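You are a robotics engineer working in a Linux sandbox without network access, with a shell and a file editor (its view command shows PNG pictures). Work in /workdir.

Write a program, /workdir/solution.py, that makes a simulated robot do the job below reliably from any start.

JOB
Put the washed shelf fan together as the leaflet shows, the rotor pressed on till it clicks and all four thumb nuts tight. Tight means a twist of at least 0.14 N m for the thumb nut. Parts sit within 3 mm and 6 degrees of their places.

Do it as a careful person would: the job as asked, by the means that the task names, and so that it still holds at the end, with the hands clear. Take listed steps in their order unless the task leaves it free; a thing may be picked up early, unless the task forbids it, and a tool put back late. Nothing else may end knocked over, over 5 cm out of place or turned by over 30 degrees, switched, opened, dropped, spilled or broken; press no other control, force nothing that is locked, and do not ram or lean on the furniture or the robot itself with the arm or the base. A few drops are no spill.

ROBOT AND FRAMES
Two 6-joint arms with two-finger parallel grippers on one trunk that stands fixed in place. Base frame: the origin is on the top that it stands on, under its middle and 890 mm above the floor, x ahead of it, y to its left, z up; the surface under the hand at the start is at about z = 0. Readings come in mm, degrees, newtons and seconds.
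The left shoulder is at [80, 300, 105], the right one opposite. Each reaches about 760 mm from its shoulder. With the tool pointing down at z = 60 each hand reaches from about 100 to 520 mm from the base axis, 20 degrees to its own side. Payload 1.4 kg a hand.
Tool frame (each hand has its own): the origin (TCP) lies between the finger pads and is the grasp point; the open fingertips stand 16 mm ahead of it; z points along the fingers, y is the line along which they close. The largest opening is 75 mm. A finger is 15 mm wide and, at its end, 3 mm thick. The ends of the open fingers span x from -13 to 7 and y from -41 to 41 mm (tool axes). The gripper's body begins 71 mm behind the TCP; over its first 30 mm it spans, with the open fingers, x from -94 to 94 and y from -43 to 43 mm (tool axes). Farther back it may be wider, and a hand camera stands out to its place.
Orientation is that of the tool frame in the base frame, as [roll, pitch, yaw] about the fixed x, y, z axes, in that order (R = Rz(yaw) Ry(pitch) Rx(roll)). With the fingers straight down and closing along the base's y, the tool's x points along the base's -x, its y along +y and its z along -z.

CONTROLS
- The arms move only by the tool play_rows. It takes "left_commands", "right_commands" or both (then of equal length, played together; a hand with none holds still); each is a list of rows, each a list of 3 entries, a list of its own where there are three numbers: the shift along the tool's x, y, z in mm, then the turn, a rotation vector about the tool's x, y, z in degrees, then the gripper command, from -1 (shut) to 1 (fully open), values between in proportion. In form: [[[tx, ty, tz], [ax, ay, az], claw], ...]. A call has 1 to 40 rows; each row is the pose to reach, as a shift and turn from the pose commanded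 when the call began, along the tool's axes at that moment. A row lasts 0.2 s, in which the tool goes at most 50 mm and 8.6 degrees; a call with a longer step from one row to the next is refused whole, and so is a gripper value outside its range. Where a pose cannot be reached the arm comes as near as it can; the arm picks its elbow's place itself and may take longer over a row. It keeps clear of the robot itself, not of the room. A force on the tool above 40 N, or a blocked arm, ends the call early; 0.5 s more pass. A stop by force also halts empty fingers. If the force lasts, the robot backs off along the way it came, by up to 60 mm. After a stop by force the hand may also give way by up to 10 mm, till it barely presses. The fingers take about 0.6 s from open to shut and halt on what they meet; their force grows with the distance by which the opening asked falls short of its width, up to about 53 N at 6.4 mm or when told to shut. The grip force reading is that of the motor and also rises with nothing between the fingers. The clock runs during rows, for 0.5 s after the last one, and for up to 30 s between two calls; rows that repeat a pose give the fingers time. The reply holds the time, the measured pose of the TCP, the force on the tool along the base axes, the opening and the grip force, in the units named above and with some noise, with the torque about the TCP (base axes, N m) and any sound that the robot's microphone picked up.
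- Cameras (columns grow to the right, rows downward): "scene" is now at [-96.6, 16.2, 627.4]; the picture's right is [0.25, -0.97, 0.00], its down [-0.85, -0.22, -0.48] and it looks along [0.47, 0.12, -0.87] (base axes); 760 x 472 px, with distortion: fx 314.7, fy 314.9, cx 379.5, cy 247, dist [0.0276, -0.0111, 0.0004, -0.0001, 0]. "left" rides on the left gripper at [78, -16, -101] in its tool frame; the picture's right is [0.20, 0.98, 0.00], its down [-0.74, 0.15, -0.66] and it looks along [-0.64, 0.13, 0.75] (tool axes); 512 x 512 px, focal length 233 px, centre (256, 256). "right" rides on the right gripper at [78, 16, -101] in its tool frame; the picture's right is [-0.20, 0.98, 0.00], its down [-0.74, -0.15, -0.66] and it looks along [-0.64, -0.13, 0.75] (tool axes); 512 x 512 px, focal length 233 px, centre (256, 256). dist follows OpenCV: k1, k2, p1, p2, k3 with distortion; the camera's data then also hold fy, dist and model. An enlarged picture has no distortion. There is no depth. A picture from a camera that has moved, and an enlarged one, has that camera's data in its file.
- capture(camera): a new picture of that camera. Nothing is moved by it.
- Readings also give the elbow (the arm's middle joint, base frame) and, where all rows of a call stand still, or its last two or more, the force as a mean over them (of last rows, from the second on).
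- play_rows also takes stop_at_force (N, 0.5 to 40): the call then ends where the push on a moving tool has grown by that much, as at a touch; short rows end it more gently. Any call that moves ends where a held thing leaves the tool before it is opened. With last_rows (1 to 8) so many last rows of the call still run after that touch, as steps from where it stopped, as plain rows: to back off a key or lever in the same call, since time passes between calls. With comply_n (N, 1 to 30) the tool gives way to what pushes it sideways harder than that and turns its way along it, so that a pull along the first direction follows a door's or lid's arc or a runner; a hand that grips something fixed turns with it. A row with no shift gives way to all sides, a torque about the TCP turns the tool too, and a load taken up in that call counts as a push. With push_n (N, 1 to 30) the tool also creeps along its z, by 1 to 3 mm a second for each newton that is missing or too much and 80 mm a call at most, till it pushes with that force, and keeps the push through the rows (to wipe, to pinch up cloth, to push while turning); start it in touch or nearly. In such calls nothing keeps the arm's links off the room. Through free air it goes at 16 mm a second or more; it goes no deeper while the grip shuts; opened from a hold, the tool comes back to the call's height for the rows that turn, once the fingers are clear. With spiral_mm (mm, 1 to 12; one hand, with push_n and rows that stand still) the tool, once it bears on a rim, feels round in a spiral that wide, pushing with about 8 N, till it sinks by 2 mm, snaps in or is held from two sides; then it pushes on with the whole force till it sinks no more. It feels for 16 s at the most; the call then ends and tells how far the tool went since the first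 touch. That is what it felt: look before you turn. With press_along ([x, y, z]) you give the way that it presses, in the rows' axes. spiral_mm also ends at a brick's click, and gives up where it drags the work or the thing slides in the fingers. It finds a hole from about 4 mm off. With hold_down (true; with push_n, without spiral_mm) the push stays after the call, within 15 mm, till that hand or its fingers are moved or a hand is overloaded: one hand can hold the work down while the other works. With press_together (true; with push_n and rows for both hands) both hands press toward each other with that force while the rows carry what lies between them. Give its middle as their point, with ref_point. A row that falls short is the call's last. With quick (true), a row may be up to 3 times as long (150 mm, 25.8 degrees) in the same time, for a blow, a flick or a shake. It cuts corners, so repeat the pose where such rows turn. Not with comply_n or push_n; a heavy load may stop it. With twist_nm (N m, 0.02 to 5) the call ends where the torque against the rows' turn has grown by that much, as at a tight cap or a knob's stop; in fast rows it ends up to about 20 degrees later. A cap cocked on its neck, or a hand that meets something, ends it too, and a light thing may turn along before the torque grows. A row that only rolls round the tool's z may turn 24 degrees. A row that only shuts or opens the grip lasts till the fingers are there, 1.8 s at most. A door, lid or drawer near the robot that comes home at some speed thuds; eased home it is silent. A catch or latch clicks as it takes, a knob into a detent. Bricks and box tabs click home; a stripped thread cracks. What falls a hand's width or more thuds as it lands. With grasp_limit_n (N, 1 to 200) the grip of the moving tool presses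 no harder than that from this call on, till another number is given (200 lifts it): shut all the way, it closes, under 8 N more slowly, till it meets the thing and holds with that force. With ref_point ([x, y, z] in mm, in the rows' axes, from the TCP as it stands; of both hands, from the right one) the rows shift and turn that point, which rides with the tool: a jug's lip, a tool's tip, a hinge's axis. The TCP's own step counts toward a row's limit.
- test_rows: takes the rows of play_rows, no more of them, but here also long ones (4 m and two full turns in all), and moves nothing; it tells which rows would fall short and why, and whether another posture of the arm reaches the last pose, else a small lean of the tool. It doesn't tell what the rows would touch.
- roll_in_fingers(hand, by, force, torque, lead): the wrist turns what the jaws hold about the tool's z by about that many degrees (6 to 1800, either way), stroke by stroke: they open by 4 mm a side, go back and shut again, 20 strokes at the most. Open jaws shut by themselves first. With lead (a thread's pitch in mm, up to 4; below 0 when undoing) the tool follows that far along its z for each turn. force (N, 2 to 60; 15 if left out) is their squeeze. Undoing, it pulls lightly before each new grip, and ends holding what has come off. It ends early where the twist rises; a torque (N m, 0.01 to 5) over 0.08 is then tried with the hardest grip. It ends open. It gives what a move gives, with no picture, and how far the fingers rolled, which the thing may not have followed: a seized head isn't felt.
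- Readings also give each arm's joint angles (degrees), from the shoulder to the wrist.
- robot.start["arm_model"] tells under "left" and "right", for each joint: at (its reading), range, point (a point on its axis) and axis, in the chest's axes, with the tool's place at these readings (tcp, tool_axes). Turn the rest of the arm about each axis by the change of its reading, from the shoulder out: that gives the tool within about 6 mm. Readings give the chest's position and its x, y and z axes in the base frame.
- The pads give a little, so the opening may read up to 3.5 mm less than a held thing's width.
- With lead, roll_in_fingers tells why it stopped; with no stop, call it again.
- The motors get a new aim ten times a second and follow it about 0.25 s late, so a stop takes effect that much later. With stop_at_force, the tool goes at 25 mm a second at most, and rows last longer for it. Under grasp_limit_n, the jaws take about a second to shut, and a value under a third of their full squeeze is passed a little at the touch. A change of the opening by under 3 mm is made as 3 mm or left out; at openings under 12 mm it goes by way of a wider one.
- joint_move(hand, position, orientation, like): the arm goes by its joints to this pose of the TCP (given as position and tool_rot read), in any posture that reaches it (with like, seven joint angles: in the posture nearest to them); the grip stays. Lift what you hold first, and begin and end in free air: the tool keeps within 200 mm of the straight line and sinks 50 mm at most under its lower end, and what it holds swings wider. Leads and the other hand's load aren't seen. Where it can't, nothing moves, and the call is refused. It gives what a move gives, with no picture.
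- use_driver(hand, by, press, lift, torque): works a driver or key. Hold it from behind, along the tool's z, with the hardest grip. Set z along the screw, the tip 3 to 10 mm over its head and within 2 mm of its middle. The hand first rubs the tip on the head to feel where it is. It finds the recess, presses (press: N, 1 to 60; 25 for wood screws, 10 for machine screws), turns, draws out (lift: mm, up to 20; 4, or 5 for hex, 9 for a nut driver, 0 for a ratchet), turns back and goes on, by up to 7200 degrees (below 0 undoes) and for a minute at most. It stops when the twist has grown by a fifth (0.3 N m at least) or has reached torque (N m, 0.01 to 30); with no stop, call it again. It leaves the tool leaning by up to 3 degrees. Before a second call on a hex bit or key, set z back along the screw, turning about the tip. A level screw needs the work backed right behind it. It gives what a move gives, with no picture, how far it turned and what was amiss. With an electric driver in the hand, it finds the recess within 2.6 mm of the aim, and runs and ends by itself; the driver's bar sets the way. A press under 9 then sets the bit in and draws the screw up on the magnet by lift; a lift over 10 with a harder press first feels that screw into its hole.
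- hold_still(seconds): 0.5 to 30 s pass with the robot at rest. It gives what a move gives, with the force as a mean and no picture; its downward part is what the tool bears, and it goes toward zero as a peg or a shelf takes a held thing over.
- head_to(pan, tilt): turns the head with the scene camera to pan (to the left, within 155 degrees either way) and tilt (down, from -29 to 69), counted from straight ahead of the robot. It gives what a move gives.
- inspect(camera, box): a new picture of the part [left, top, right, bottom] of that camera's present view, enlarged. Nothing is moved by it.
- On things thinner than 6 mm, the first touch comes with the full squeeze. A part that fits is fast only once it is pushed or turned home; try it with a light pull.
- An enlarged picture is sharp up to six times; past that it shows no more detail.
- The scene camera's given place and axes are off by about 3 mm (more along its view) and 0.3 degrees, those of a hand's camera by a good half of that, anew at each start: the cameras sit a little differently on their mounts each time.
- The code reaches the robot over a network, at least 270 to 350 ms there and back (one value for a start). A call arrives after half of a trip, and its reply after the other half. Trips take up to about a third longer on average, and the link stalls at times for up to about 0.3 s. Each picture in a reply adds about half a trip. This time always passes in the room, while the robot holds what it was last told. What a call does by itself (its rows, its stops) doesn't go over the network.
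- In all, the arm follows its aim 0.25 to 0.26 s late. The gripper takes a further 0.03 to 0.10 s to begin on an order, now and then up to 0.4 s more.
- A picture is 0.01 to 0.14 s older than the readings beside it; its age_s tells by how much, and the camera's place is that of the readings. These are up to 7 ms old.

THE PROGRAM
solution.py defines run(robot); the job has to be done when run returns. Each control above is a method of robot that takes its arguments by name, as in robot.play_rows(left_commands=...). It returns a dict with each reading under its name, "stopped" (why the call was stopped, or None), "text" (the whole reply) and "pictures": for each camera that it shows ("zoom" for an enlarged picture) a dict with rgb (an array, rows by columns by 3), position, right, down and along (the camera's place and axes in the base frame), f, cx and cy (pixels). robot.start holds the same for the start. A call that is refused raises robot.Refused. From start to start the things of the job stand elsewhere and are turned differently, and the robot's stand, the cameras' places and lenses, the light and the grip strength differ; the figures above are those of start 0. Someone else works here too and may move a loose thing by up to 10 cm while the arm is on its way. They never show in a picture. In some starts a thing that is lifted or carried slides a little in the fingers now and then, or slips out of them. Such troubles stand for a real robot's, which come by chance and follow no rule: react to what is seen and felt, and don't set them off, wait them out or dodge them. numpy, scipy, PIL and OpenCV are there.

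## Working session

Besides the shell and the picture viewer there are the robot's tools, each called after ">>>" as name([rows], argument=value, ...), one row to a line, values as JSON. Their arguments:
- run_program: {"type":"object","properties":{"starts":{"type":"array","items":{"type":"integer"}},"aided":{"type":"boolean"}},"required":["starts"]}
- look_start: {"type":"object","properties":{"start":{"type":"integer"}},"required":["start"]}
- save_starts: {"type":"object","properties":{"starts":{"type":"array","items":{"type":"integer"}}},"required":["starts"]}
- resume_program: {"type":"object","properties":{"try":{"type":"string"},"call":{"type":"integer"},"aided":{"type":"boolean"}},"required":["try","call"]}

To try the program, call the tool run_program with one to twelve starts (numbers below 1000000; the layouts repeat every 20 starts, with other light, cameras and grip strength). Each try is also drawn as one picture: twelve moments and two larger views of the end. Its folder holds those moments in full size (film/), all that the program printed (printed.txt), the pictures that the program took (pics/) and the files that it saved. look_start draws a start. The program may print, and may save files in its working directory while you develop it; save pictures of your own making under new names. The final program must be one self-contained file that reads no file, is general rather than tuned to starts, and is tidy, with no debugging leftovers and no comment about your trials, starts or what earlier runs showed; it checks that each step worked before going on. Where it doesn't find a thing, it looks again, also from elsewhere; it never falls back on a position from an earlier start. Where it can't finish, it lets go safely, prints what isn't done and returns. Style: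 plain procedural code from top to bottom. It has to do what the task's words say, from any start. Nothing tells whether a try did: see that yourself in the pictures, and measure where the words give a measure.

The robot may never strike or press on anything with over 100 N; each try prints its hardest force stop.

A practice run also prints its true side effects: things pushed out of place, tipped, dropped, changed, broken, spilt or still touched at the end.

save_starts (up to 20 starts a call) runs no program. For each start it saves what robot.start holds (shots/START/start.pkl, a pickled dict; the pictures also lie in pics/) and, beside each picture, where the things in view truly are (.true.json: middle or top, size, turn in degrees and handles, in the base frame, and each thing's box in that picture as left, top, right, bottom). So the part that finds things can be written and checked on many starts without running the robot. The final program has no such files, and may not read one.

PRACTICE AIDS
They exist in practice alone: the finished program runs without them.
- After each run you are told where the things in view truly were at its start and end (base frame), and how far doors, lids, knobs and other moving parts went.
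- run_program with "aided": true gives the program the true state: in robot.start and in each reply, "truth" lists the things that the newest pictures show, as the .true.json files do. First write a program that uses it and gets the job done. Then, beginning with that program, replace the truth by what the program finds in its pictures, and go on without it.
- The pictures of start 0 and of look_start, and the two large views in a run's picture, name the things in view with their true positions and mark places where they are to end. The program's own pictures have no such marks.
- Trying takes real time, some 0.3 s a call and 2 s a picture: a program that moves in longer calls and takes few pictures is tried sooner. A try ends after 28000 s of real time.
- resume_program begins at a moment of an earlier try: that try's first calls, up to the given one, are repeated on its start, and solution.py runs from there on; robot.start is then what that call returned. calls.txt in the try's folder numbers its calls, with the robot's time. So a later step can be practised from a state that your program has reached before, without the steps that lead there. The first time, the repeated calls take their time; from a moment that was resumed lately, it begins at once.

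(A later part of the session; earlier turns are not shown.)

>>> run_program(starts=[0], aided=true)

```text
start 0: the program ran to its end; ended at 4 s after 10 calls; force stops 0; side effects: none; picture: runs/002_start0/film.png
truly, at the start (base frame, mm): dust filter middle [212.0, -210.0, 18.0], turned -86.0 degrees; wire guard middle [143.0, -23.0, 19.0], turned 101.0 degrees; seven-vane rotor middle [167.0, 161.0, 27.0], turned 45.0 degrees; thumb nut middle [319.0, 150.0, 20.0], turned -132.0 degrees; thumb nut middle [443.0, 216.0, 20.0], turned -31.0 degrees; thumb nut middle [377.0, 29.0, 20.0], turned -171.0 degrees; thumb nut middle [417.0, 109.0, 20.0], turned -126.0 degrees; fan leaflet middle [547.0, -100.0, 133.0], turned -90.0 degrees; misting bottle trigger middle [219.0, 458.0, 184.0], turned to -0.0 degrees (shut 0.0, open 20.0); misting bottle middle [189.0, 463.0, 114.0], turned 170.0 degrees; fan housing middle [290.0, -30.0, 44.0], turned -90.0 degrees; fan work board middle [290.0, -30.0, 12.0], turned -90.0 degrees
truly, at the end (base frame, mm): dust filter middle [212.0, -210.0, 18.0], turned -86.0 degrees; wire guard middle [143.0, -23.0, 19.0], turned 101.0 degrees; seven-vane rotor middle [167.0, 161.0, 27.0], turned 45.0 degrees; thumb nut middle [319.0, 150.0, 20.0], turned -132.0 degrees; thumb nut middle [443.0, 216.0, 20.0], turned -31.0 degrees; thumb nut middle [377.0, 29.0, 20.0], turned -171.0 degrees; thumb nut middle [417.0, 109.0, 20.0], turned -126.0 degrees; fan leaflet middle [547.0, -100.0, 133.0], turned -90.0 degrees; misting bottle trigger middle [219.0, 458.0, 184.0], turned to -0.0 degrees (shut 0.0, open 20.0); misting bottle middle [189.0, 463.0, 114.0], turned 170.0 degrees; fan housing middle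 [290.0, -30.0, 44.0], turned -90.0 degrees; fan work board middle [290.0, -30.0, 12.0], turned -90.0 degrees
truly, parts that move: misting bottle trigger turns from 0 (shut) to 20 (open) degrees: -0 at the start, -0 to -0 on the way, -0 at the end
.29 times; it has an f, cx and cy of its own
{'position': array([-96.6,  16.2, 627.4]), 'right': array([ 0.2472, -0.969 ,  0.    ]), 'down': array([-0.8475, -0.2162, -0.4847]), 'along': array([ 0.4697,  0.1198, -0.8747]), 'f': 1665.9, 'cx': -564.0, 'cy': 1005.5, 'age_s': 0.032, 'rgb': (473, 760, 3)}
5.28 times; it has an f, cx and cy of its own
{'position': array([-96.6,  16.2, 627.4]), 'right': array([ 0.2472, -0.969 ,  0.    ]), 'down': array([-0.8475, -0.2162, -0.4847]), 'along': array([ 0.4697,  0.1198, -0.8747]), 'f': 1661.2, 'cx': 9.4, 'cy': 719.3, 'age_s': 0.019, 'rgb': (473, 760, 3)}
5.28 times; it has an f, cx and cy of its own
{'position': array([-96.6,  16.2, 627.4]), 'right': array([ 0.2472, -0.969 ,  0.    ]), 'down': array([-0.8475, -0.2162, -0.4847]), 'along': array([ 0.4697,  0.1198, -0.8747]), 'f': 1661.2, 'cx': -485.6, 'cy': 665.8, 'age_s': 0.05, 'rgb': (473, 760, 3)}
5.57 times; it has an f, cx and cy of its own
{'position': array([-96.6,  16.2, 627.4]), 'right': array([ 0.2472, -0.969 ,  0.    ]), 'down': array([-0.8475, -0.2162, -0.4847]), 'along': array([ 0.4697,  0.1198, -0.8747]), 'f': 1752.5, 'cx': 30.1, 'cy': 316.8, 'age_s': 0.037, 'rgb': (473, 760, 3)}
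6.31 times; it has an f, cx and cy of its own
{'position': array([-96.6,  16.2, 627.4]), 'right': array([ 0.2472, -0.969 ,  0.    ]), 'down': array([-0.8475, -0.2162, -0.4847]), 'along': array([ 0.4697,  0.1198, -0.8747]), 'f': 1986.1, 'cx': 597.3, 'cy': 107.0, 'age_s': 0.021, 'rgb': (473, 760, 3)}
5.93 times; it has an f, cx and cy of its own
{'position': array([-96.6,  16.2, 627.4]), 'right': array([ 0.2472, -0.969 ,  0.    ]), 'down': array([-0.8475, -0.2162, -0.4847]), 'along': array([ 0.4697,  0.1198, -0.8747]), 'f': 1865.8, 'cx': 110.5, 'cy': -77.1, 'age_s': 0.051, 'rgb': (473, 760, 3)}
5.94 times; it has an f, cx and cy of its own
{'position': array([-96.6,  16.2, 627.4]), 'right': array([ 0.2472, -0.969 ,  0.    ]), 'down': array([-0.8475, -0.2162, -0.4847]), 'along': array([ 0.4697,  0.1198, -0.8747]), 'f': 1867.8, 'cx': -477.9, 'cy': -17.4, 'age_s': 0.048, 'rgb': (473, 760, 3)}
7.29 times; it has an f, cx and cy of its own
{'position': array([-96.6,  16.2, 627.4]), 'right': array([ 0.2472, -0.969 ,  0.    ]), 'down': array([-0.8475, -0.2162, -0.4847]), 'along': array([ 0.4697,  0.1198, -0.8747]), 'f': 2294.6, 'cx': 303.4, 'cy': 669.1, 'age_s': 0.035, 'rgb': (473, 760, 3)}
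dict_keys(['stopped', 'text', '7.29 times; it has an f, cx and cy of its own', 'truth', 'pictures'])
```

```bash
cd /workdir; ls -R runs/002_start0 | head -60; head -c 3000 runs/002_start0/printed.txt | tail -c 1500; grep -a "play_rows" runs/002_start0/printed.txt; cat runs/002_start0/calls.txt
python3 -c "
from PIL import Image
import glob
fs=sorted(glob.glob('runs/002_start0/pics/*zoom*.png'))
print(fs)
ims=[Image.open(f) for f in fs]
W=Image.new('RGB',(760*2,473*2))
for i,im in enumerate(ims[1:5]): W.paste(im,((i%2)*760,(i//2)*473))
W.save('/tmp/a.png')
W=Image.new('RGB',(760*2,473*3))
for i,im in enumerate(ims[5:]): W.paste(im,((i%2)*760,(i//2)*473))
W.save('/tmp/b.png')
"
```

```text
runs/002_start0:
calls.txt
film
film.png
pics
printed.txt
solution.py

runs/002_start0/film:
00_0s.png
01_0s.png
02_0s.png
03_0s.png
04_0s.png
05_0s.png
06_4s.png
07_4s.png
08_4s.png
09_4s.png
10_4s.png
11_4s.png

runs/002_start0/pics:
000_left.json
000_left.png
000_right.json
000_right.png
000_scene.json
000_scene.png
001_zoom.json
001_zoom.png
002_zoom.json
002_zoom.png
003_zoom.json
003_zoom.png
004_zoom.json
004_zoom.png
005_zoom.json
005_zoom.png
006_zoom.json
006_zoom.png
007_zoom.json
007_zoom.png
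008_zoom.json
008_zoom.png
009_zoom.json
009_zoom.png
010_zoom.json
010_zoom.png
, 'centre': [290.0, -30.0, 44.0], 'size': [120.0, 120.0, 64.0], 'yaw': -90.0, 'tilt': 0, 'foot_top_z': [12.0, 76.0]}, {'name': 'fan work board', 'centre': [290.0, -30.0, 12.0], 'size': [520.0, 320.0, 24.0], 'yaw': -90.0, 'tilt': 0, 'foot_top_z': [0.0, 24.0]}]
['Refused', '__class__', '__delattr__', '__dict__', '__dir__', '__doc__', '__eq__', '__firstlineno__', '__format__', '__ge__', '__getattr__', '__getattribute__', '__getstate__', '__gt__', '__hash__', '__init__', '__init_subclass__', '__le__', '__lt__', '__module__', '__ne__', '__new__', '__reduce__', '__reduce_ex__', '__repr__', '__setattr__', '__sizeof__', '__static_attributes__', '__str__', '__subclasshook__', '__weakref__', '_answer', '_n', 'start']
{'name': 'dust filter', 'centre': [212.0, -210.0, 18.0], 'size': [121.0, 121.0, 11.0], 'yaw': -86.0, 'tilt': 0, 'foot_top_z': [12.0, 23.0]}
{'name': 'wire guard', 'centre': [143.0, -23.0, 19.0], 'size': [120.0, 120.0, 17.0], 'yaw': 101.0, 'tilt': 1, 'foot_top_z': [10.0, 29.0]}
{'name': 'seven-vane rotor', 'centre': [167.0, 161.0, 27.0], 'size': [108.0, 107.0, 30.0], 'yaw': 45.0, 'tilt': 0, 'foot_top_z': [12.0, 42.0]}
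{'name': 'thumb nut', 'centre': [319.0, 150.0, 20.0], 'size': [20.0, 20.0, 15.0], 'yaw': -132.0, 'tilt': 0, 'foot_top_z': [12.0, 27.0]}
{'name': 'thumb nut', 'centre': [443.0, 216.0, 20.0], 'size': [20.0, 20.0, 15.0], 'yaw': -31.0, 'tilt': 0, 'foot_top_z': [12.0, 27.0]}
{'name': 'thumb nut', 'centre': [377.0, 29.0, 20.0], 'size': [20.0, 20.0, 15.0], 'yaw': -171 0.2 s inspect
2 0.6 s inspect
3 1.0 s inspect
4 1.5 s inspect
5 1.9 s inspect
6 2.3 s inspect
7 2.8 s inspect
8 3.2 s inspect
9 3.6 s inspect
10 4.0 s inspect
['runs/002_start0/pics/001_zoom.png', 'runs/002_start0/pics/002_zoom.png', 'runs/002_start0/pics/003_zoom.png', 'runs/002_start0/pics/004_zoom.png', 'runs/002_start0/pics/005_zoom.png', 'runs/002_start0/pics/006_zoom.png', 'runs/002_start0/pics/007_zoom.png', 'runs/002_start0/pics/008_zoom.png', 'runs/002_start0/pics/009_zoom.png', 'runs/002_start0/pics/010_zoom.png']
```

View /tmp/a.png

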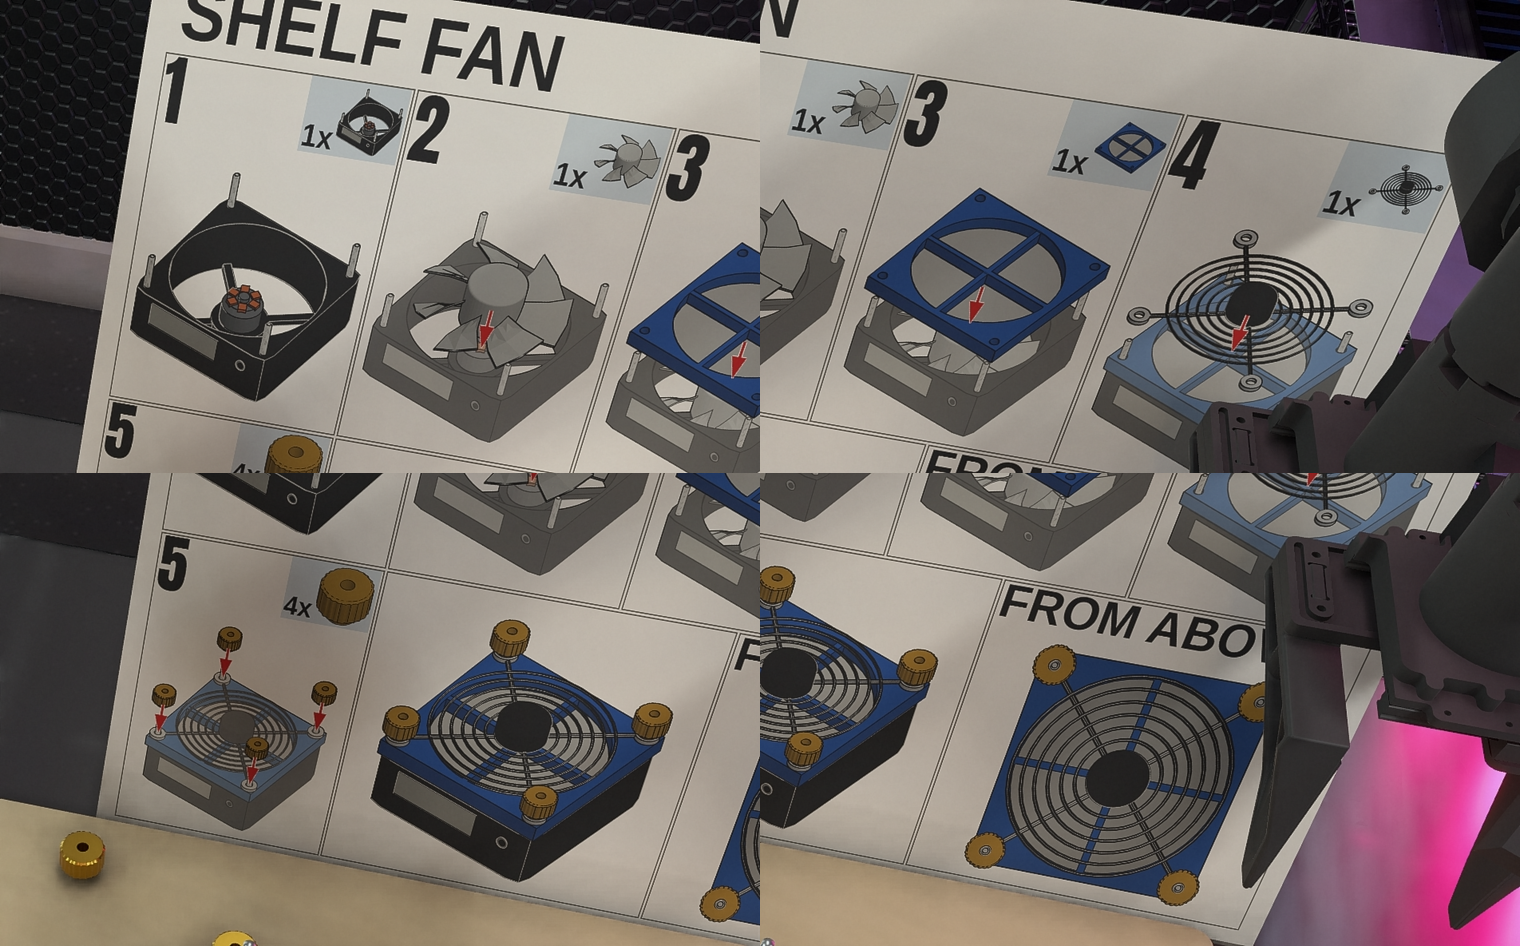

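View /tmp/b.png

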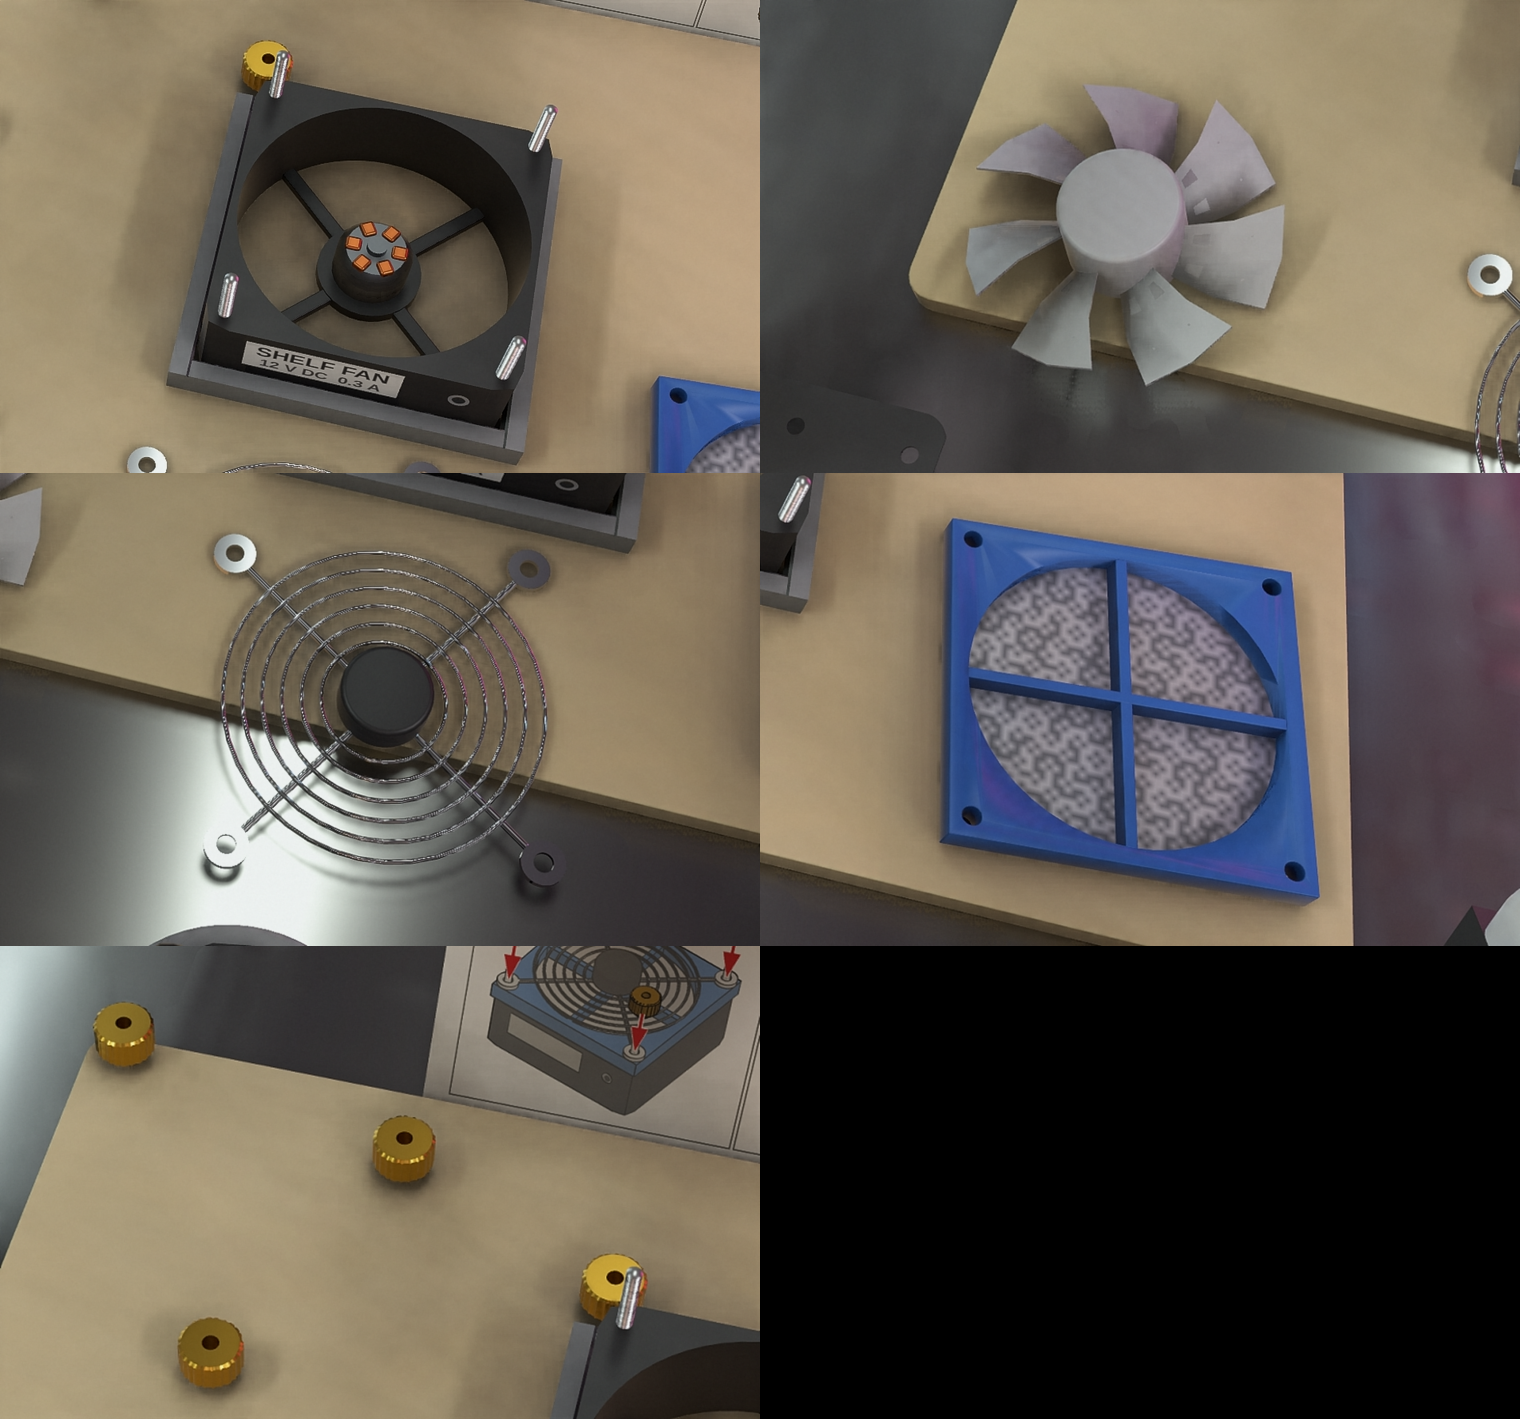

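```bash
cd /workdir; cat > solution.py <<'EOF'
import numpy as np, time, pickle, os
from scipy.spatial.transform import Rotation as Rot
def pose(r,h):
    return np.array(r[h+"_position"],float), Rot.from_euler("xyz", r[h+"_tool_rot"], degrees=True).as_matrix()
def rows_to(p,R,p1,R1,claw,step=30,astep=7,hold=2):
    d=R.T@(p1-p); w=Rot.from_matrix(R.T@R1).as_rotvec(degrees=True)
    n=int(max(1,np.ceil(np.linalg.norm(d)/step),np.ceil(np.linalg.norm(w)/astep)))
    return [[list(d*min(1,(i+1)/n)),list(w*min(1,(i+1)/n)),claw] for i in range(n+hold)]
def down(yaw):
    return Rot.from_euler("xyz",[180,0,180+yaw],degrees=True).as_matrix()
def run(robot):
    print(os.getcwd(), os.listdir('.'), os.path.exists('/workdir/shots'))
    r=robot.start
    p,R=pose(r,"left")
    t=time.time()
    r=robot.play_rows(left_commands=rows_to(p,R,np.array([380,280,170.]),down(0),1))
    print(time.time()-t, r["text"], list(r["pictures"]))
    p,R=pose(r,"left")
    for i in range(3):
        t=time.time()
        r=robot.play_rows(left_commands=rows_to(p,R,np.array([290,-30,130.]),down(-30),1))
        p,R=pose(r,"left")
        print(time.time()-t, r["clock"], r["left_position"], r["left_tool_rot"], r["left_ft_force"], list(r["pictures"]))
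    for ax in range(3):
      for s in [1]*6+[-1]*12+[1]*6:
        d=np.zeros(3); d[ax]=s
        r=robot.play_rows(left_commands=[[list(d),[0,0,0],1]]*2)
        print(ax,s, r["clock"], r["left_position"], r["left_tool_rot"], r["left_ft_force"], r["left_joint angles"])
    t=time.time()
    r=robot.capture(camera="left"); print(time.time()-t, r["text"])
    r=robot.inspect(camera="left",box=[156,100,356,300]); print(time.time()-t, r["text"])
    r=robot.capture(camera="scene"); print(time.time()-t, r["text"])
EOF
```

```text
(no output)
```

>>> run_program(starts=[0])

```text
start 0: the program ran to its end; ended at 94 s after 79 calls; force stops 0; side effects: none; picture: runs/003_start0/film.png
truly, at the start (base frame, mm): dust filter middle [212.0, -210.0, 18.0], turned -86.0 degrees; wire guard middle [143.0, -23.0, 19.0], turned 101.0 degrees; seven-vane rotor middle [167.0, 161.0, 27.0], turned 45.0 degrees; thumb nut middle [319.0, 150.0, 20.0], turned -132.0 degrees; thumb nut middle [443.0, 216.0, 20.0], turned -31.0 degrees; thumb nut middle [377.0, 29.0, 20.0], turned -171.0 degrees; thumb nut middle [417.0, 109.0, 20.0], turned -126.0 degrees; fan leaflet middle [547.0, -100.0, 133.0], turned -90.0 degrees; misting bottle trigger middle [219.0, 458.0, 184.0], turned to -0.0 degrees (shut 0.0, open 20.0); misting bottle middle [189.0, 463.0, 114.0], turned 170.0 degrees; fan housing middle [290.0, -30.0, 44.0], turned -90.0 degrees; fan work board middle [290.0, -30.0, 12.0], turned -90.0 degrees
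truly, at the end (base frame, mm): dust filter middle [212.0, -210.0, 18.0], turned -86.0 degrees; wire guard middle [143.0, -23.0, 19.0], turned 101.0 degrees; seven-vane rotor middle [167.0, 161.0, 27.0], turned 45.0 degrees; thumb nut middle [319.0, 150.0, 20.0], turned -132.0 degrees; thumb nut middle [443.0, 216.0, 20.0], turned -31.0 degrees; thumb nut middle [377.0, 29.0, 20.0], turned -171.0 degrees; thumb nut middle [417.0, 109.0, 20.0], turned -126.0 degrees; fan housing middle [290.0, -30.0, 44.0], turned -90.0 degrees; fan work board middle [290.0, -30.0, 12.0], turned -90.0 degrees; fan leaflet middle [547.0, -100.0, 133.0], turned -90.0 degrees
truly, parts that move: misting bottle trigger turns from 0 (shut) to 20 (open) degrees: -0 at the start, -0 to -0 on the way, -0 at the end
3, 0.9] [49.9, 35.6, 0.0, 57.0, 86.5, 89.9, 22.8]
2 1 68.5 [294.1, -5.2, 127.6] [-179.6, 0.8, 152.9] [1.3, -1.3, 0.3] [49.9, 35.6, 0.0, 57.0, 86.5, 89.9, 22.8]
2 1 69.7 [293.1, -4.1, 125.6] [-179.7, 0.4, 152.9] [0.8, -2.9, 0.8] [49.9, 35.6, 0.0, 57.6, 86.4, 89.9, 22.8]
2 1 70.8 [292.7, -3.3, 123.6] [-179.9, 0.0, 152.9] [1.0, -1.0, 0.7] [49.9, 35.6, 0.0, 58.1, 86.2, 89.9, 22.8]
2 -1 72.0 [292.5, -3.2, 123.7] [-179.9, 0.0, 152.9] [0.6, -2.2, 0.8] [49.9, 35.6, 0.0, 58.1, 86.3, 89.9, 22.8]
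2 -1 73.2 [292.4, -3.0, 123.7] [-179.9, 0.0, 152.9] [0.8, -0.5, 0.5] [49.9, 35.6, 0.0, 58.1, 86.3, 89.9, 22.8]
2 -1 74.4 [292.2, -2.6, 123.8] [-179.9, -0.1, 152.9] [-0.7, -0.3, -1.1] [49.9, 35.6, 0.0, 58.1, 86.4, 89.9, 22.8]
2 -1 75.6 [292.7, -3.4, 125.5] [-179.8, 0.1, 152.9] [-0.8, 1.1, -1.1] [49.9, 35.6, 0.0, 57.7, 86.6, 89.9, 22.8]
2 -1 76.8 [293.1, -3.9, 126.5] [-179.7, 0.4, 152.9] [-1.5, 1.6, -1.2] [49.9, 35.5, 0.0, 57.4, 86.6, 89.9, 22.8]
2 -1 78.0 [293.3, -4.1, 127.0] [-179.7, 0.5, 152.9] [-1.1, 0.4, -1.0] [49.9, 35.5, 0.0, 57.3, 86.6, 89.9, 22.8]
2 -1 79.2 [293.4, -3.9, 127.3] [-179.7, 0.5, 152.9] [-1.0, 0.8, -1.4] [49.9, 35.5, 0.0, 57.3, 86.6, 89.9, 22.8]
2 -1 80.4 [293.2, -4.1, 127.5] [-179.7, 0.5, 152.9] [-0.4, 1.2, -1.0] [49.9, 35.5, 0.0, 57.3, 86.6, 89.9, 22.8]
2 -1 81.6 [293.1, -4.2, 127.5] [-179.7, 0.5, 152.8] [-0.7, 0.5, -1.5] [49.9, 35.5, 0.0, 57.2, 86.6, 89.9, 22.8]
2 -1 82.6 [293.1, -4.2, 127.6] [-179.7, 0.5, 152.8] [-0.8, 1.7, -0.8] [49.9, 35.5, 0.0, 57.2, 86.6, 89.9, 22.8]
2 -1 83.8 [293.9, -5.4, 129.0] [-179.5, 0.9, 152.8] [-1.4, 1.1, -1.4] [50.0, 35.5, 0.0, 56.8, 86.7, 89.9, 22.8]
2 -1 85.0 [293.9, -5.4, 129.1] [-179.5, 0.9, 152.8] [-0.8, 1.0, -1.6] [50.0, 35.5, 0.0, 56.8, 86.7, 89.9, 22.8]
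2 1 86.2 [294.4, -5.0, 129.2] [-179.5, 0.9, 152.9] [-0.3, 0.8, -2.1] [49.9, 35.5, 0.0, 56.8, 86.7, 89.9, 22.8]
2 1 87.4 [294.6, -5.2, 129.0] [-179.5, 1.0, 152.9] [0.3, -0.7, -1.0] [49.9, 35.5, 0.0, 56.8, 86.6, 89.9, 22.8]
2 1 88.6 [294.0, -5.2, 128.4] [-179.5, 0.8, 152.9] [1.3, -3.5, 0.8] [49.9, 35.5, 0.0, 57.0, 86.6, 89.9, 22.8]
2 1 89.8 [293.8, -4.3, 127.3] [-179.7, 0.6, 152.9] [2.2, -2.4, 1.2] [49.9, 35.5, 0.0, 57.3, 86.6, 89.9, 22.8]
2 1 91.0 [293.0, -3.1, 125.9] [-179.8, 0.2, 152.9] [2.6, -3.4, 2.0] [49.9, 35.5, 0.0, 57.7, 86.5, 89.9, 22.8]
2 1 92.2 [292.7, -2.9, 125.4] [-179.9, 0.1, 152.9] [2.4, -3.8, 1.8] [49.9, 35.5, 0.0, 57.9, 86.5, 89.9, 22.8]
1.3559775352478027 taken
2.275656223297119 2.56 times; it has an f, cx and cy of its own
3.8058953285217285 taken
```

```bash
cd /workdir; cat runs/003_start0/printed.txt; ls runs/003_start0/pics | wc -l
```

```text
/workdir/runs/003_start0 ['.link', 'solution.py', 'printed.txt', 'pics'] True
1.5157263278961182 clock: 1.3
left_position: [387.3, 282.7, 155.1]
left_tool_rot: [-179.9, 0.3, 179.8]
left_ft_force: [2.9, -0.1, 0.6]
left_wrist_torque: [-0.01, -0.08, 0.02]
left_width: 75.0
left_gripper_force: 0.1
left_joint angles: [2.6, 22.9, 0.0, 70.0, 86.8, 89.9, 2.5]
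left_elbow: [183.1, 293.8, 348.1]
left hand out of reach, approached as far as the arm can: row 3 (row 3: joint 4 at its end (1 is at the shoulder); short by 10.0 mm and 0.0 degrees)
right_position: [398.0, -295.8, 120.6]
right_tool_rot: [179.7, -1.6, 180.0]
right_ft_force: [0.1, 0.3, 0.6]
right_wrist_torque: [-0.05, 0.02, 0.02]
right_width: 75.0
right_gripper_force: 0.1
right_joint angles: [0.5, 26.3, 0.0, 73.4, 81.9, 89.7, 0.5]
right_elbow: [197.0, -298.9, 342.1]
left joints allow a turn about the tool's z of: [120.0, -120.0]
chest position: [0.2, -0.0, 104.9]
chest axes: [[1.0, 0.0, 0.0], [0.0, 1.0, 0.0], [0.0, 0.0, 1.0]]
head pan, tilt: [14.3, 61.0] []
2.4247145652770996 4.1 [301.5, 17.5, 139.6] [-179.2, 1.1, 154.6] [-3.5, 4.2, -1.7] []
1.0380198955535889 5.1 [299.8, 5.7, 134.3] [-179.2, 1.2, 153.4] [-3.1, 4.1, -2.1] []
1.7249739170074463 6.1 [296.1, -1.4, 131.6] [-179.2, 1.1, 152.8] [-2.8, 3.9, -2.3] []
0 1 7.3 [295.9, -2.0, 131.9] [-179.2, 1.1, 152.8] [-0.5, 0.5, -0.6] [49.4, 34.8, 0.0, 57.3, 86.6, 89.7, 22.2]
0 1 8.5 [295.7, -2.3, 131.9] [-179.2, 1.1, 152.8] [1.5, -1.3, 0.5] [49.5, 34.8, 0.0, 57.2, 86.6, 89.7, 22.3]
0 1 9.7 [292.5, -1.5, 129.5] [-179.7, 0.6, 152.7] [3.6, -3.2, 1.4] [49.8, 34.8, 0.0, 58.0, 86.5, 89.9, 22.5]
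0 1 10.9 [292.2, -1.3, 129.4] [-179.7, 0.6, 152.7] [2.0, -1.4, 0.6] [49.8, 34.8, 0.0, 58.0, 86.6, 89.9, 22.5]
0 1 12.1 [291.2, -0.7, 128.0] [-179.8, 0.2, 152.7] [2.9, -2.5, 0.6] [49.9, 34.8, 0.0, 58.4, 86.6, 89.9, 22.5]
0 1 13.3 [289.9, 0.1, 127.4] [-179.9, -0.1, 152.7] [2.7, -3.0, 1.0] [49.9, 34.6, 0.0, 58.8, 86.6, 89.9, 22.6]
0 -1 14.5 [289.6, 0.2, 127.2] [-179.9, -0.1, 152.7] [-3.1, 3.9, -2.2] [49.9, 34.7, 0.0, 58.7, 86.7, 89.9, 22.6]
0 -1 15.7 [291.2, -1.3, 129.2] [-179.7, 0.4, 152.7] [-1.0, 0.6, -1.3] [49.9, 34.6, 0.0, 58.2, 86.6, 89.9, 22.6]
0 -1 16.9 [292.1, -3.1, 131.3] [-179.5, 1.0, 152.7] [-2.4, 2.1, -1.9] [49.9, 34.6, 0.0, 57.6, 86.6, 89.9, 22.6]
0 -1 18.1 [292.6, -3.2, 131.8] [-179.4, 1.1, 152.7] [-2.6, 3.4, -1.9] [49.9, 34.6, 0.0, 57.5, 86.6, 89.9, 22.6]
0 -1 19.2 [292.8, -3.1, 131.8] [-179.4, 1.1, 152.7] [-1.9, 3.2, -2.5] [49.9, 34.7, 0.0, 57.5, 86.6, 89.9, 22.6]
0 -1 20.4 [294.1, -4.6, 132.4] [-179.3, 1.4, 152.7] [-3.3, 2.8, -1.6] [49.9, 34.9, 0.0, 56.9, 86.6, 89.9, 22.6]
0 -1 21.6 [295.4, -5.0, 132.6] [-179.2, 1.5, 152.8] [-2.8, 2.0, -1.9] [49.8, 35.1, 0.0, 56.6, 86.6, 89.9, 22.6]
0 -1 22.9 [296.8, -6.0, 131.9] [-179.2, 1.6, 152.9] [-4.3, 4.7, -2.1] [49.7, 35.5, 0.0, 56.1, 86.6, 89.9, 22.6]
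0 -1 24.1 [298.5, -7.2, 131.4] [-179.2, 1.7, 152.9] [-4.9, 6.1, -3.5] [49.7, 35.8, 0.0, 55.7, 86.6, 89.9, 22.5]
0 -1 25.3 [298.5, -7.7, 131.6] [-179.1, 1.8, 152.9] [-2.3, 3.0, -2.7] [49.7, 35.8, 0.0, 55.6, 86.6, 89.9, 22.6]
0 -1 26.5 [299.5, -8.2, 131.2] [-179.1, 1.9, 152.9] [-1.2, 1.1, -0.3] [49.7, 36.0, 0.0, 55.3, 86.5, 89.9, 22.6]
0 -1 27.7 [299.5, -8.2, 131.2] [-179.1, 1.9, 152.9] [-1.1, 1.0, -0.2] [49.7, 36.0, 0.0, 55.3, 86.5, 89.9, 22.6]
0 1 28.9 [299.5, -8.2, 131.1] [-179.1, 1.9, 152.9] [-1.3, 0.7, -0.5] [49.7, 36.0, 0.0, 55.3, 86.5, 89.9, 22.6]
0 1 30.1 [299.0, -8.0, 130.5] [-179.2, 1.8, 152.9] [0.4, -0.4, 0.5] [49.7, 36.0, 0.0, 55.5, 86.5, 89.9, 22.6]
0 1 31.3 [298.6, -7.7, 130.0] [-179.2, 1.6, 152.9] [1.1, -0.8, -0.1] [49.7, 36.0, 0.0, 55.6, 86.5, 89.9, 22.6]
0 1 32.6 [296.7, -6.7, 128.0] [-179.4, 1.0, 152.8] [-2.3, 1.2, -1.2] [49.8, 36.1, 0.0, 56.1, 86.6, 89.9, 22.6]
0 1 33.8 [297.1, -6.5, 128.1] [-179.4, 1.1, 152.8] [0.6, -1.0, -0.2] [49.8, 36.0, 0.0, 56.1, 86.6, 89.9, 22.6]
0 1 35.0 [296.1, -5.9, 127.0] [-179.5, 0.8, 152.8] [2.2, -2.1, 1.0] [49.8, 36.0, 0.0, 56.5, 86.6, 89.9, 22.6]
1 1 36.2 [296.1, -5.7, 127.0] [-179.6, 0.8, 152.8] [2.1, -2.4, 0.2] [49.8, 36.0, 0.0, 56.5, 86.6, 89.9, 22.6]
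1 1 37.4 [295.9, -3.8, 126.3] [-179.7, 0.5, 152.9] [-0.4, -0.2, -1.2] [49.6, 35.9, 0.0, 56.9, 86.6, 89.9, 22.5]
1 1 38.6 [295.8, -3.9, 126.4] [-179.7, 0.5, 152.9] [1.5, -2.6, 0.3] [49.6, 35.9, 0.0, 56.9, 86.6, 89.9, 22.5]
1 1 39.8 [295.4, -2.5, 126.8] [-179.7, 0.5, 152.9] [1.3, -2.2, 0.0] [49.6, 35.6, 0.0, 57.3, 86.6, 89.9, 22.5]
1 1 41.0 [296.1, -2.0, 127.0] [-179.7, 0.5, 152.9] [1.1, -1.9, -0.6] [49.4, 35.6, 0.0, 57.3, 86.6, 89.9, 22.3]
1 1 42.2 [296.2, -1.9, 127.1] [-179.7, 0.5, 152.9] [1.8, -2.0, 1.0] [49.4, 35.6, 0.0, 57.3, 86.6, 89.9, 22.3]
1 -1 43.4 [296.2, -1.9, 127.1] [-179.7, 0.5, 152.9] [1.6, -1.9, 0.2] [49.4, 35.5, 0.0, 57.3, 86.6, 89.9, 22.3]
1 -1 44.6 [296.1, -2.0, 127.0] [-179.7, 0.5, 152.9] [0.7, -0.9, -0.7] [49.4, 35.6, 0.0, 57.3, 86.6, 89.9, 22.3]
1 -1 45.8 [295.7, -2.4, 127.0] [-179.7, 0.5, 152.8] [0.6, -1.3, -0.2] [49.5, 35.6, 0.0, 57.3, 86.6, 89.9, 22.3]
1 -1 47.0 [295.9, -2.0, 127.0] [-179.7, 0.4, 152.9] [-2.5, 3.4, -3.1] [49.5, 35.6, 0.0, 57.3, 86.7, 89.9, 22.3]
1 -1 48.2 [295.0, -2.8, 127.2] [-179.7, 0.5, 152.7] [-1.2, 0.2, -1.1] [49.6, 35.6, 0.0, 57.3, 86.6, 89.9, 22.4]
1 -1 49.4 [294.9, -3.0, 127.2] [-179.7, 0.5, 152.7] [-1.0, -0.2, -0.9] [49.7, 35.6, 0.0, 57.2, 86.6, 89.9, 22.4]
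1 -1 50.5 [295.3, -4.0, 128.4] [-179.5, 0.9, 152.7] [-1.4, 2.2, -1.5] [49.7, 35.6, 0.0, 56.9, 86.6, 89.9, 22.4]
1 -1 51.8 [295.1, -4.3, 128.4] [-179.5, 0.9, 152.7] [-0.9, 1.9, -1.4] [49.8, 35.6, 0.0, 56.8, 86.6, 89.9, 22.4]
1 -1 52.9 [294.3, -5.5, 129.0] [-179.5, 0.9, 152.6] [-2.2, 2.5, -1.8] [50.0, 35.6, 0.0, 56.8, 86.6, 89.9, 22.6]
1 -1 54.1 [293.2, -7.3, 129.5] [-179.4, 1.1, 152.6] [-1.5, 1.9, -2.2] [50.2, 35.6, 0.0, 56.6, 86.6, 89.9, 22.8]
1 -1 55.3 [293.3, -7.5, 129.5] [-179.4, 1.1, 152.6] [-0.7, 1.7, -1.0] [50.2, 35.6, 0.0, 56.6, 86.6, 89.9, 22.8]
1 -1 56.5 [292.3, -8.3, 129.2] [-179.4, 1.1, 152.6] [-2.5, 1.9, -1.4] [50.4, 35.6, 0.0, 56.5, 86.6, 89.9, 23.0]
1 1 57.7 [292.8, -8.4, 129.9] [-179.3, 1.2, 152.7] [-0.7, 1.5, -1.8] [50.4, 35.6, 0.0, 56.4, 86.6, 89.9, 23.0]
1 1 58.9 [293.2, -8.1, 129.8] [-179.4, 1.2, 152.7] [-2.3, 2.9, -1.0] [50.3, 35.6, 0.0, 56.4, 86.6, 89.9, 23.0]
1 1 60.1 [293.7, -7.7, 129.8] [-179.3, 1.3, 152.8] [-0.3, 0.5, -0.8] [50.2, 35.6, 0.0, 56.4, 86.6, 89.9, 23.0]
1 1 61.3 [294.3, -7.3, 129.9] [-179.3, 1.3, 152.9] [0.9, -0.5, 0.9] [50.1, 35.6, 0.0, 56.4, 86.6, 89.9, 23.0]
1 1 62.5 [294.2, -7.2, 130.0] [-179.4, 1.2, 152.9] [0.3, 0.3, -0.8] [50.1, 35.6, 0.0, 56.4, 86.6, 89.9, 23.0]
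1 1 63.7 [294.3, -6.2, 129.2] [-179.4, 1.1, 152.9] [3.6, -3.0, 2.1] [50.0, 35.6, 0.0, 56.6, 86.6, 89.9, 22.9]
2 1 64.9 [294.2, -6.0, 128.7] [-179.5, 1.0, 152.9] [2.4, -2.4, 1.3] [50.0, 35.6, 0.0, 56.8, 86.6, 89.9, 22.8]
2 1 66.1 [294.3, -5.4, 128.3] [-179.5, 0.9, 152.9] [1.1, -1.4, 1.2] [49.9, 35.6, 0.0, 56.9, 86.6, 89.9, 22.8]
2 1 67.3 [294.2, -5.2, 127.6] [-179.6, 0.8, 152.9] [1.3, -2.3, 0.9] [49.9, 35.6, 0.0, 57.0, 86.5, 89.9, 22.8]
2 1 68.5 [294.1, -5.2, 127.6] [-179.6, 0.8, 152.9] [1.3, -1.3, 0.3] [49.9, 35.6, 0.0, 57.0, 86.5, 89.9, 22.8]
2 1 69.7 [293.1, -4.1, 125.6] [-179.7, 0.4, 152.9] [0.8, -2.9, 0.8] [49.9, 35.6, 0.0, 57.6, 86.4, 89.9, 22.8]
2 1 70.8 [292.7, -3.3, 123.6] [-179.9, 0.0, 152.9] [1.0, -1.0, 0.7] [49.9, 35.6, 0.0, 58.1, 86.2, 89.9, 22.8]
2 -1 72.0 [292.5, -3.2, 123.7] [-179.9, 0.0, 152.9] [0.6, -2.2, 0.8] [49.9, 35.6, 0.0, 58.1, 86.3, 89.9, 22.8]
2 -1 73.2 [292.4, -3.0, 123.7] [-179.9, 0.0, 152.9] [0.8, -0.5, 0.5] [49.9, 35.6, 0.0, 58.1, 86.3, 89.9, 22.8]
2 -1 74.4 [292.2, -2.6, 123.8] [-179.9, -0.1, 152.9] [-0.7, -0.3, -1.1] [49.9, 35.6, 0.0, 58.1, 86.4, 89.9, 22.8]
2 -1 75.6 [292.7, -3.4, 125.5] [-179.8, 0.1, 152.9] [-0.8, 1.1, -1.1] [49.9, 35.6, 0.0, 57.7, 86.6, 89.9, 22.8]
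2 -1 76.8 [293.1, -3.9, 126.5] [-179.7, 0.4, 152.9] [-1.5, 1.6, -1.2] [49.9, 35.5, 0.0, 57.4, 86.6, 89.9, 22.8]
2 -1 78.0 [293.3, -4.1, 127.0] [-179.7, 0.5, 152.9] [-1.1, 0.4, -1.0] [49.9, 35.5, 0.0, 57.3, 86.6, 89.9, 22.8]
2 -1 79.2 [293.4, -3.9, 127.3] [-179.7, 0.5, 152.9] [-1.0, 0.8, -1.4] [49.9, 35.5, 0.0, 57.3, 86.6, 89.9, 22.8]
2 -1 80.4 [293.2, -4.1, 127.5] [-179.7, 0.5, 152.9] [-0.4, 1.2, -1.0] [49.9, 35.5, 0.0, 57.3, 86.6, 89.9, 22.8]
2 -1 81.6 [293.1, -4.2, 127.5] [-179.7, 0.5, 152.8] [-0.7, 0.5, -1.5] [49.9, 35.5, 0.0, 57.2, 86.6, 89.9, 22.8]
2 -1 82.6 [293.1, -4.2, 127.6] [-179.7, 0.5, 152.8] [-0.8, 1.7, -0.8] [49.9, 35.5, 0.0, 57.2, 86.6, 89.9, 22.8]
2 -1 83.8 [293.9, -5.4, 129.0] [-179.5, 0.9, 152.8] [-1.4, 1.1, -1.4] [50.0, 35.5, 0.0, 56.8, 86.7, 89.9, 22.8]
2 -1 85.0 [293.9, -5.4, 129.1] [-179.5, 0.9, 152.8] [-0.8, 1.0, -1.6] [50.0, 35.5, 0.0, 56.8, 86.7, 89.9, 22.8]
2 1 86.2 [294.4, -5.0, 129.2] [-179.5, 0.9, 152.9] [-0.3, 0.8, -2.1] [49.9, 35.5, 0.0, 56.8, 86.7, 89.9, 22.8]
2 1 87.4 [294.6, -5.2, 129.0] [-179.5, 1.0, 152.9] [0.3, -0.7, -1.0] [49.9, 35.5, 0.0, 56.8, 86.6, 89.9, 22.8]
2 1 88.6 [294.0, -5.2, 128.4] [-179.5, 0.8, 152.9] [1.3, -3.5, 0.8] [49.9, 35.5, 0.0, 57.0, 86.6, 89.9, 22.8]
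2 1 89.8 [293.8, -4.3, 127.3] [-179.7, 0.6, 152.9] [2.2, -2.4, 1.2] [49.9, 35.5, 0.0, 57.3, 86.6, 89.9, 22.8]
2 1 91.0 [293.0, -3.1, 125.9] [-179.8, 0.2, 152.9] [2.6, -3.4, 2.0] [49.9, 35.5, 0.0, 57.7, 86.5, 89.9, 22.8]
2 1 92.2 [292.7, -2.9, 125.4] [-179.9, 0.1, 152.9] [2.4, -3.8, 1.8] [49.9, 35.5, 0.0, 57.9, 86.5, 89.9, 22.8]
1.3559775352478027 taken
2.275656223297119 2.56 times; it has an f, cx and cy of its own
3.8058953285217285 taken
12
```

```bash
cd /workdir; ls runs/003_start0/pics; cat > /workdir/mont.py <<'EOF'
import sys
from PIL import Image
def mont(files, out, cols=3, w=None):
    ims=[Image.open(f).convert('RGB') if isinstance(f,str) else Image.fromarray(f) for f in files]
    if w: ims=[im.resize((w,int(im.size[1]*w/im.size[0])),Image.LANCZOS) for im in ims]
    cw=max(i.size[0] for i in ims); ch=max(i.size[1] for i in ims)
    rows=(len(ims)+cols-1)//cols
    W=Image.new('RGB',(cw*min(cols,len(ims)),ch*rows))
    for i,im in enumerate(ims): W.paste(im,((i%cols)*cw,(i//cols)*ch))
    W.save(out)
if __name__=='__main__':
    mont(sys.argv[4:],sys.argv[1],int(sys.argv[2]),int(sys.argv[3]) or None)
EOF
python3 mont.py /tmp/a.png 3 0 runs/003_start0/pics/0[1-9]*.png runs/003_start0/pics/00[1-9]*.png 2>/dev/null || python3 mont.py /tmp/a.png 3 0 $(ls runs/003_start0/pics/*.png | grep -v 000_)
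```

```text
000_left.json
000_left.png
000_right.json
000_right.png
000_scene.json
000_scene.png
092_left.json
092_left.png
093_zoom.json
093_zoom.png
094_scene.json
094_scene.png
```

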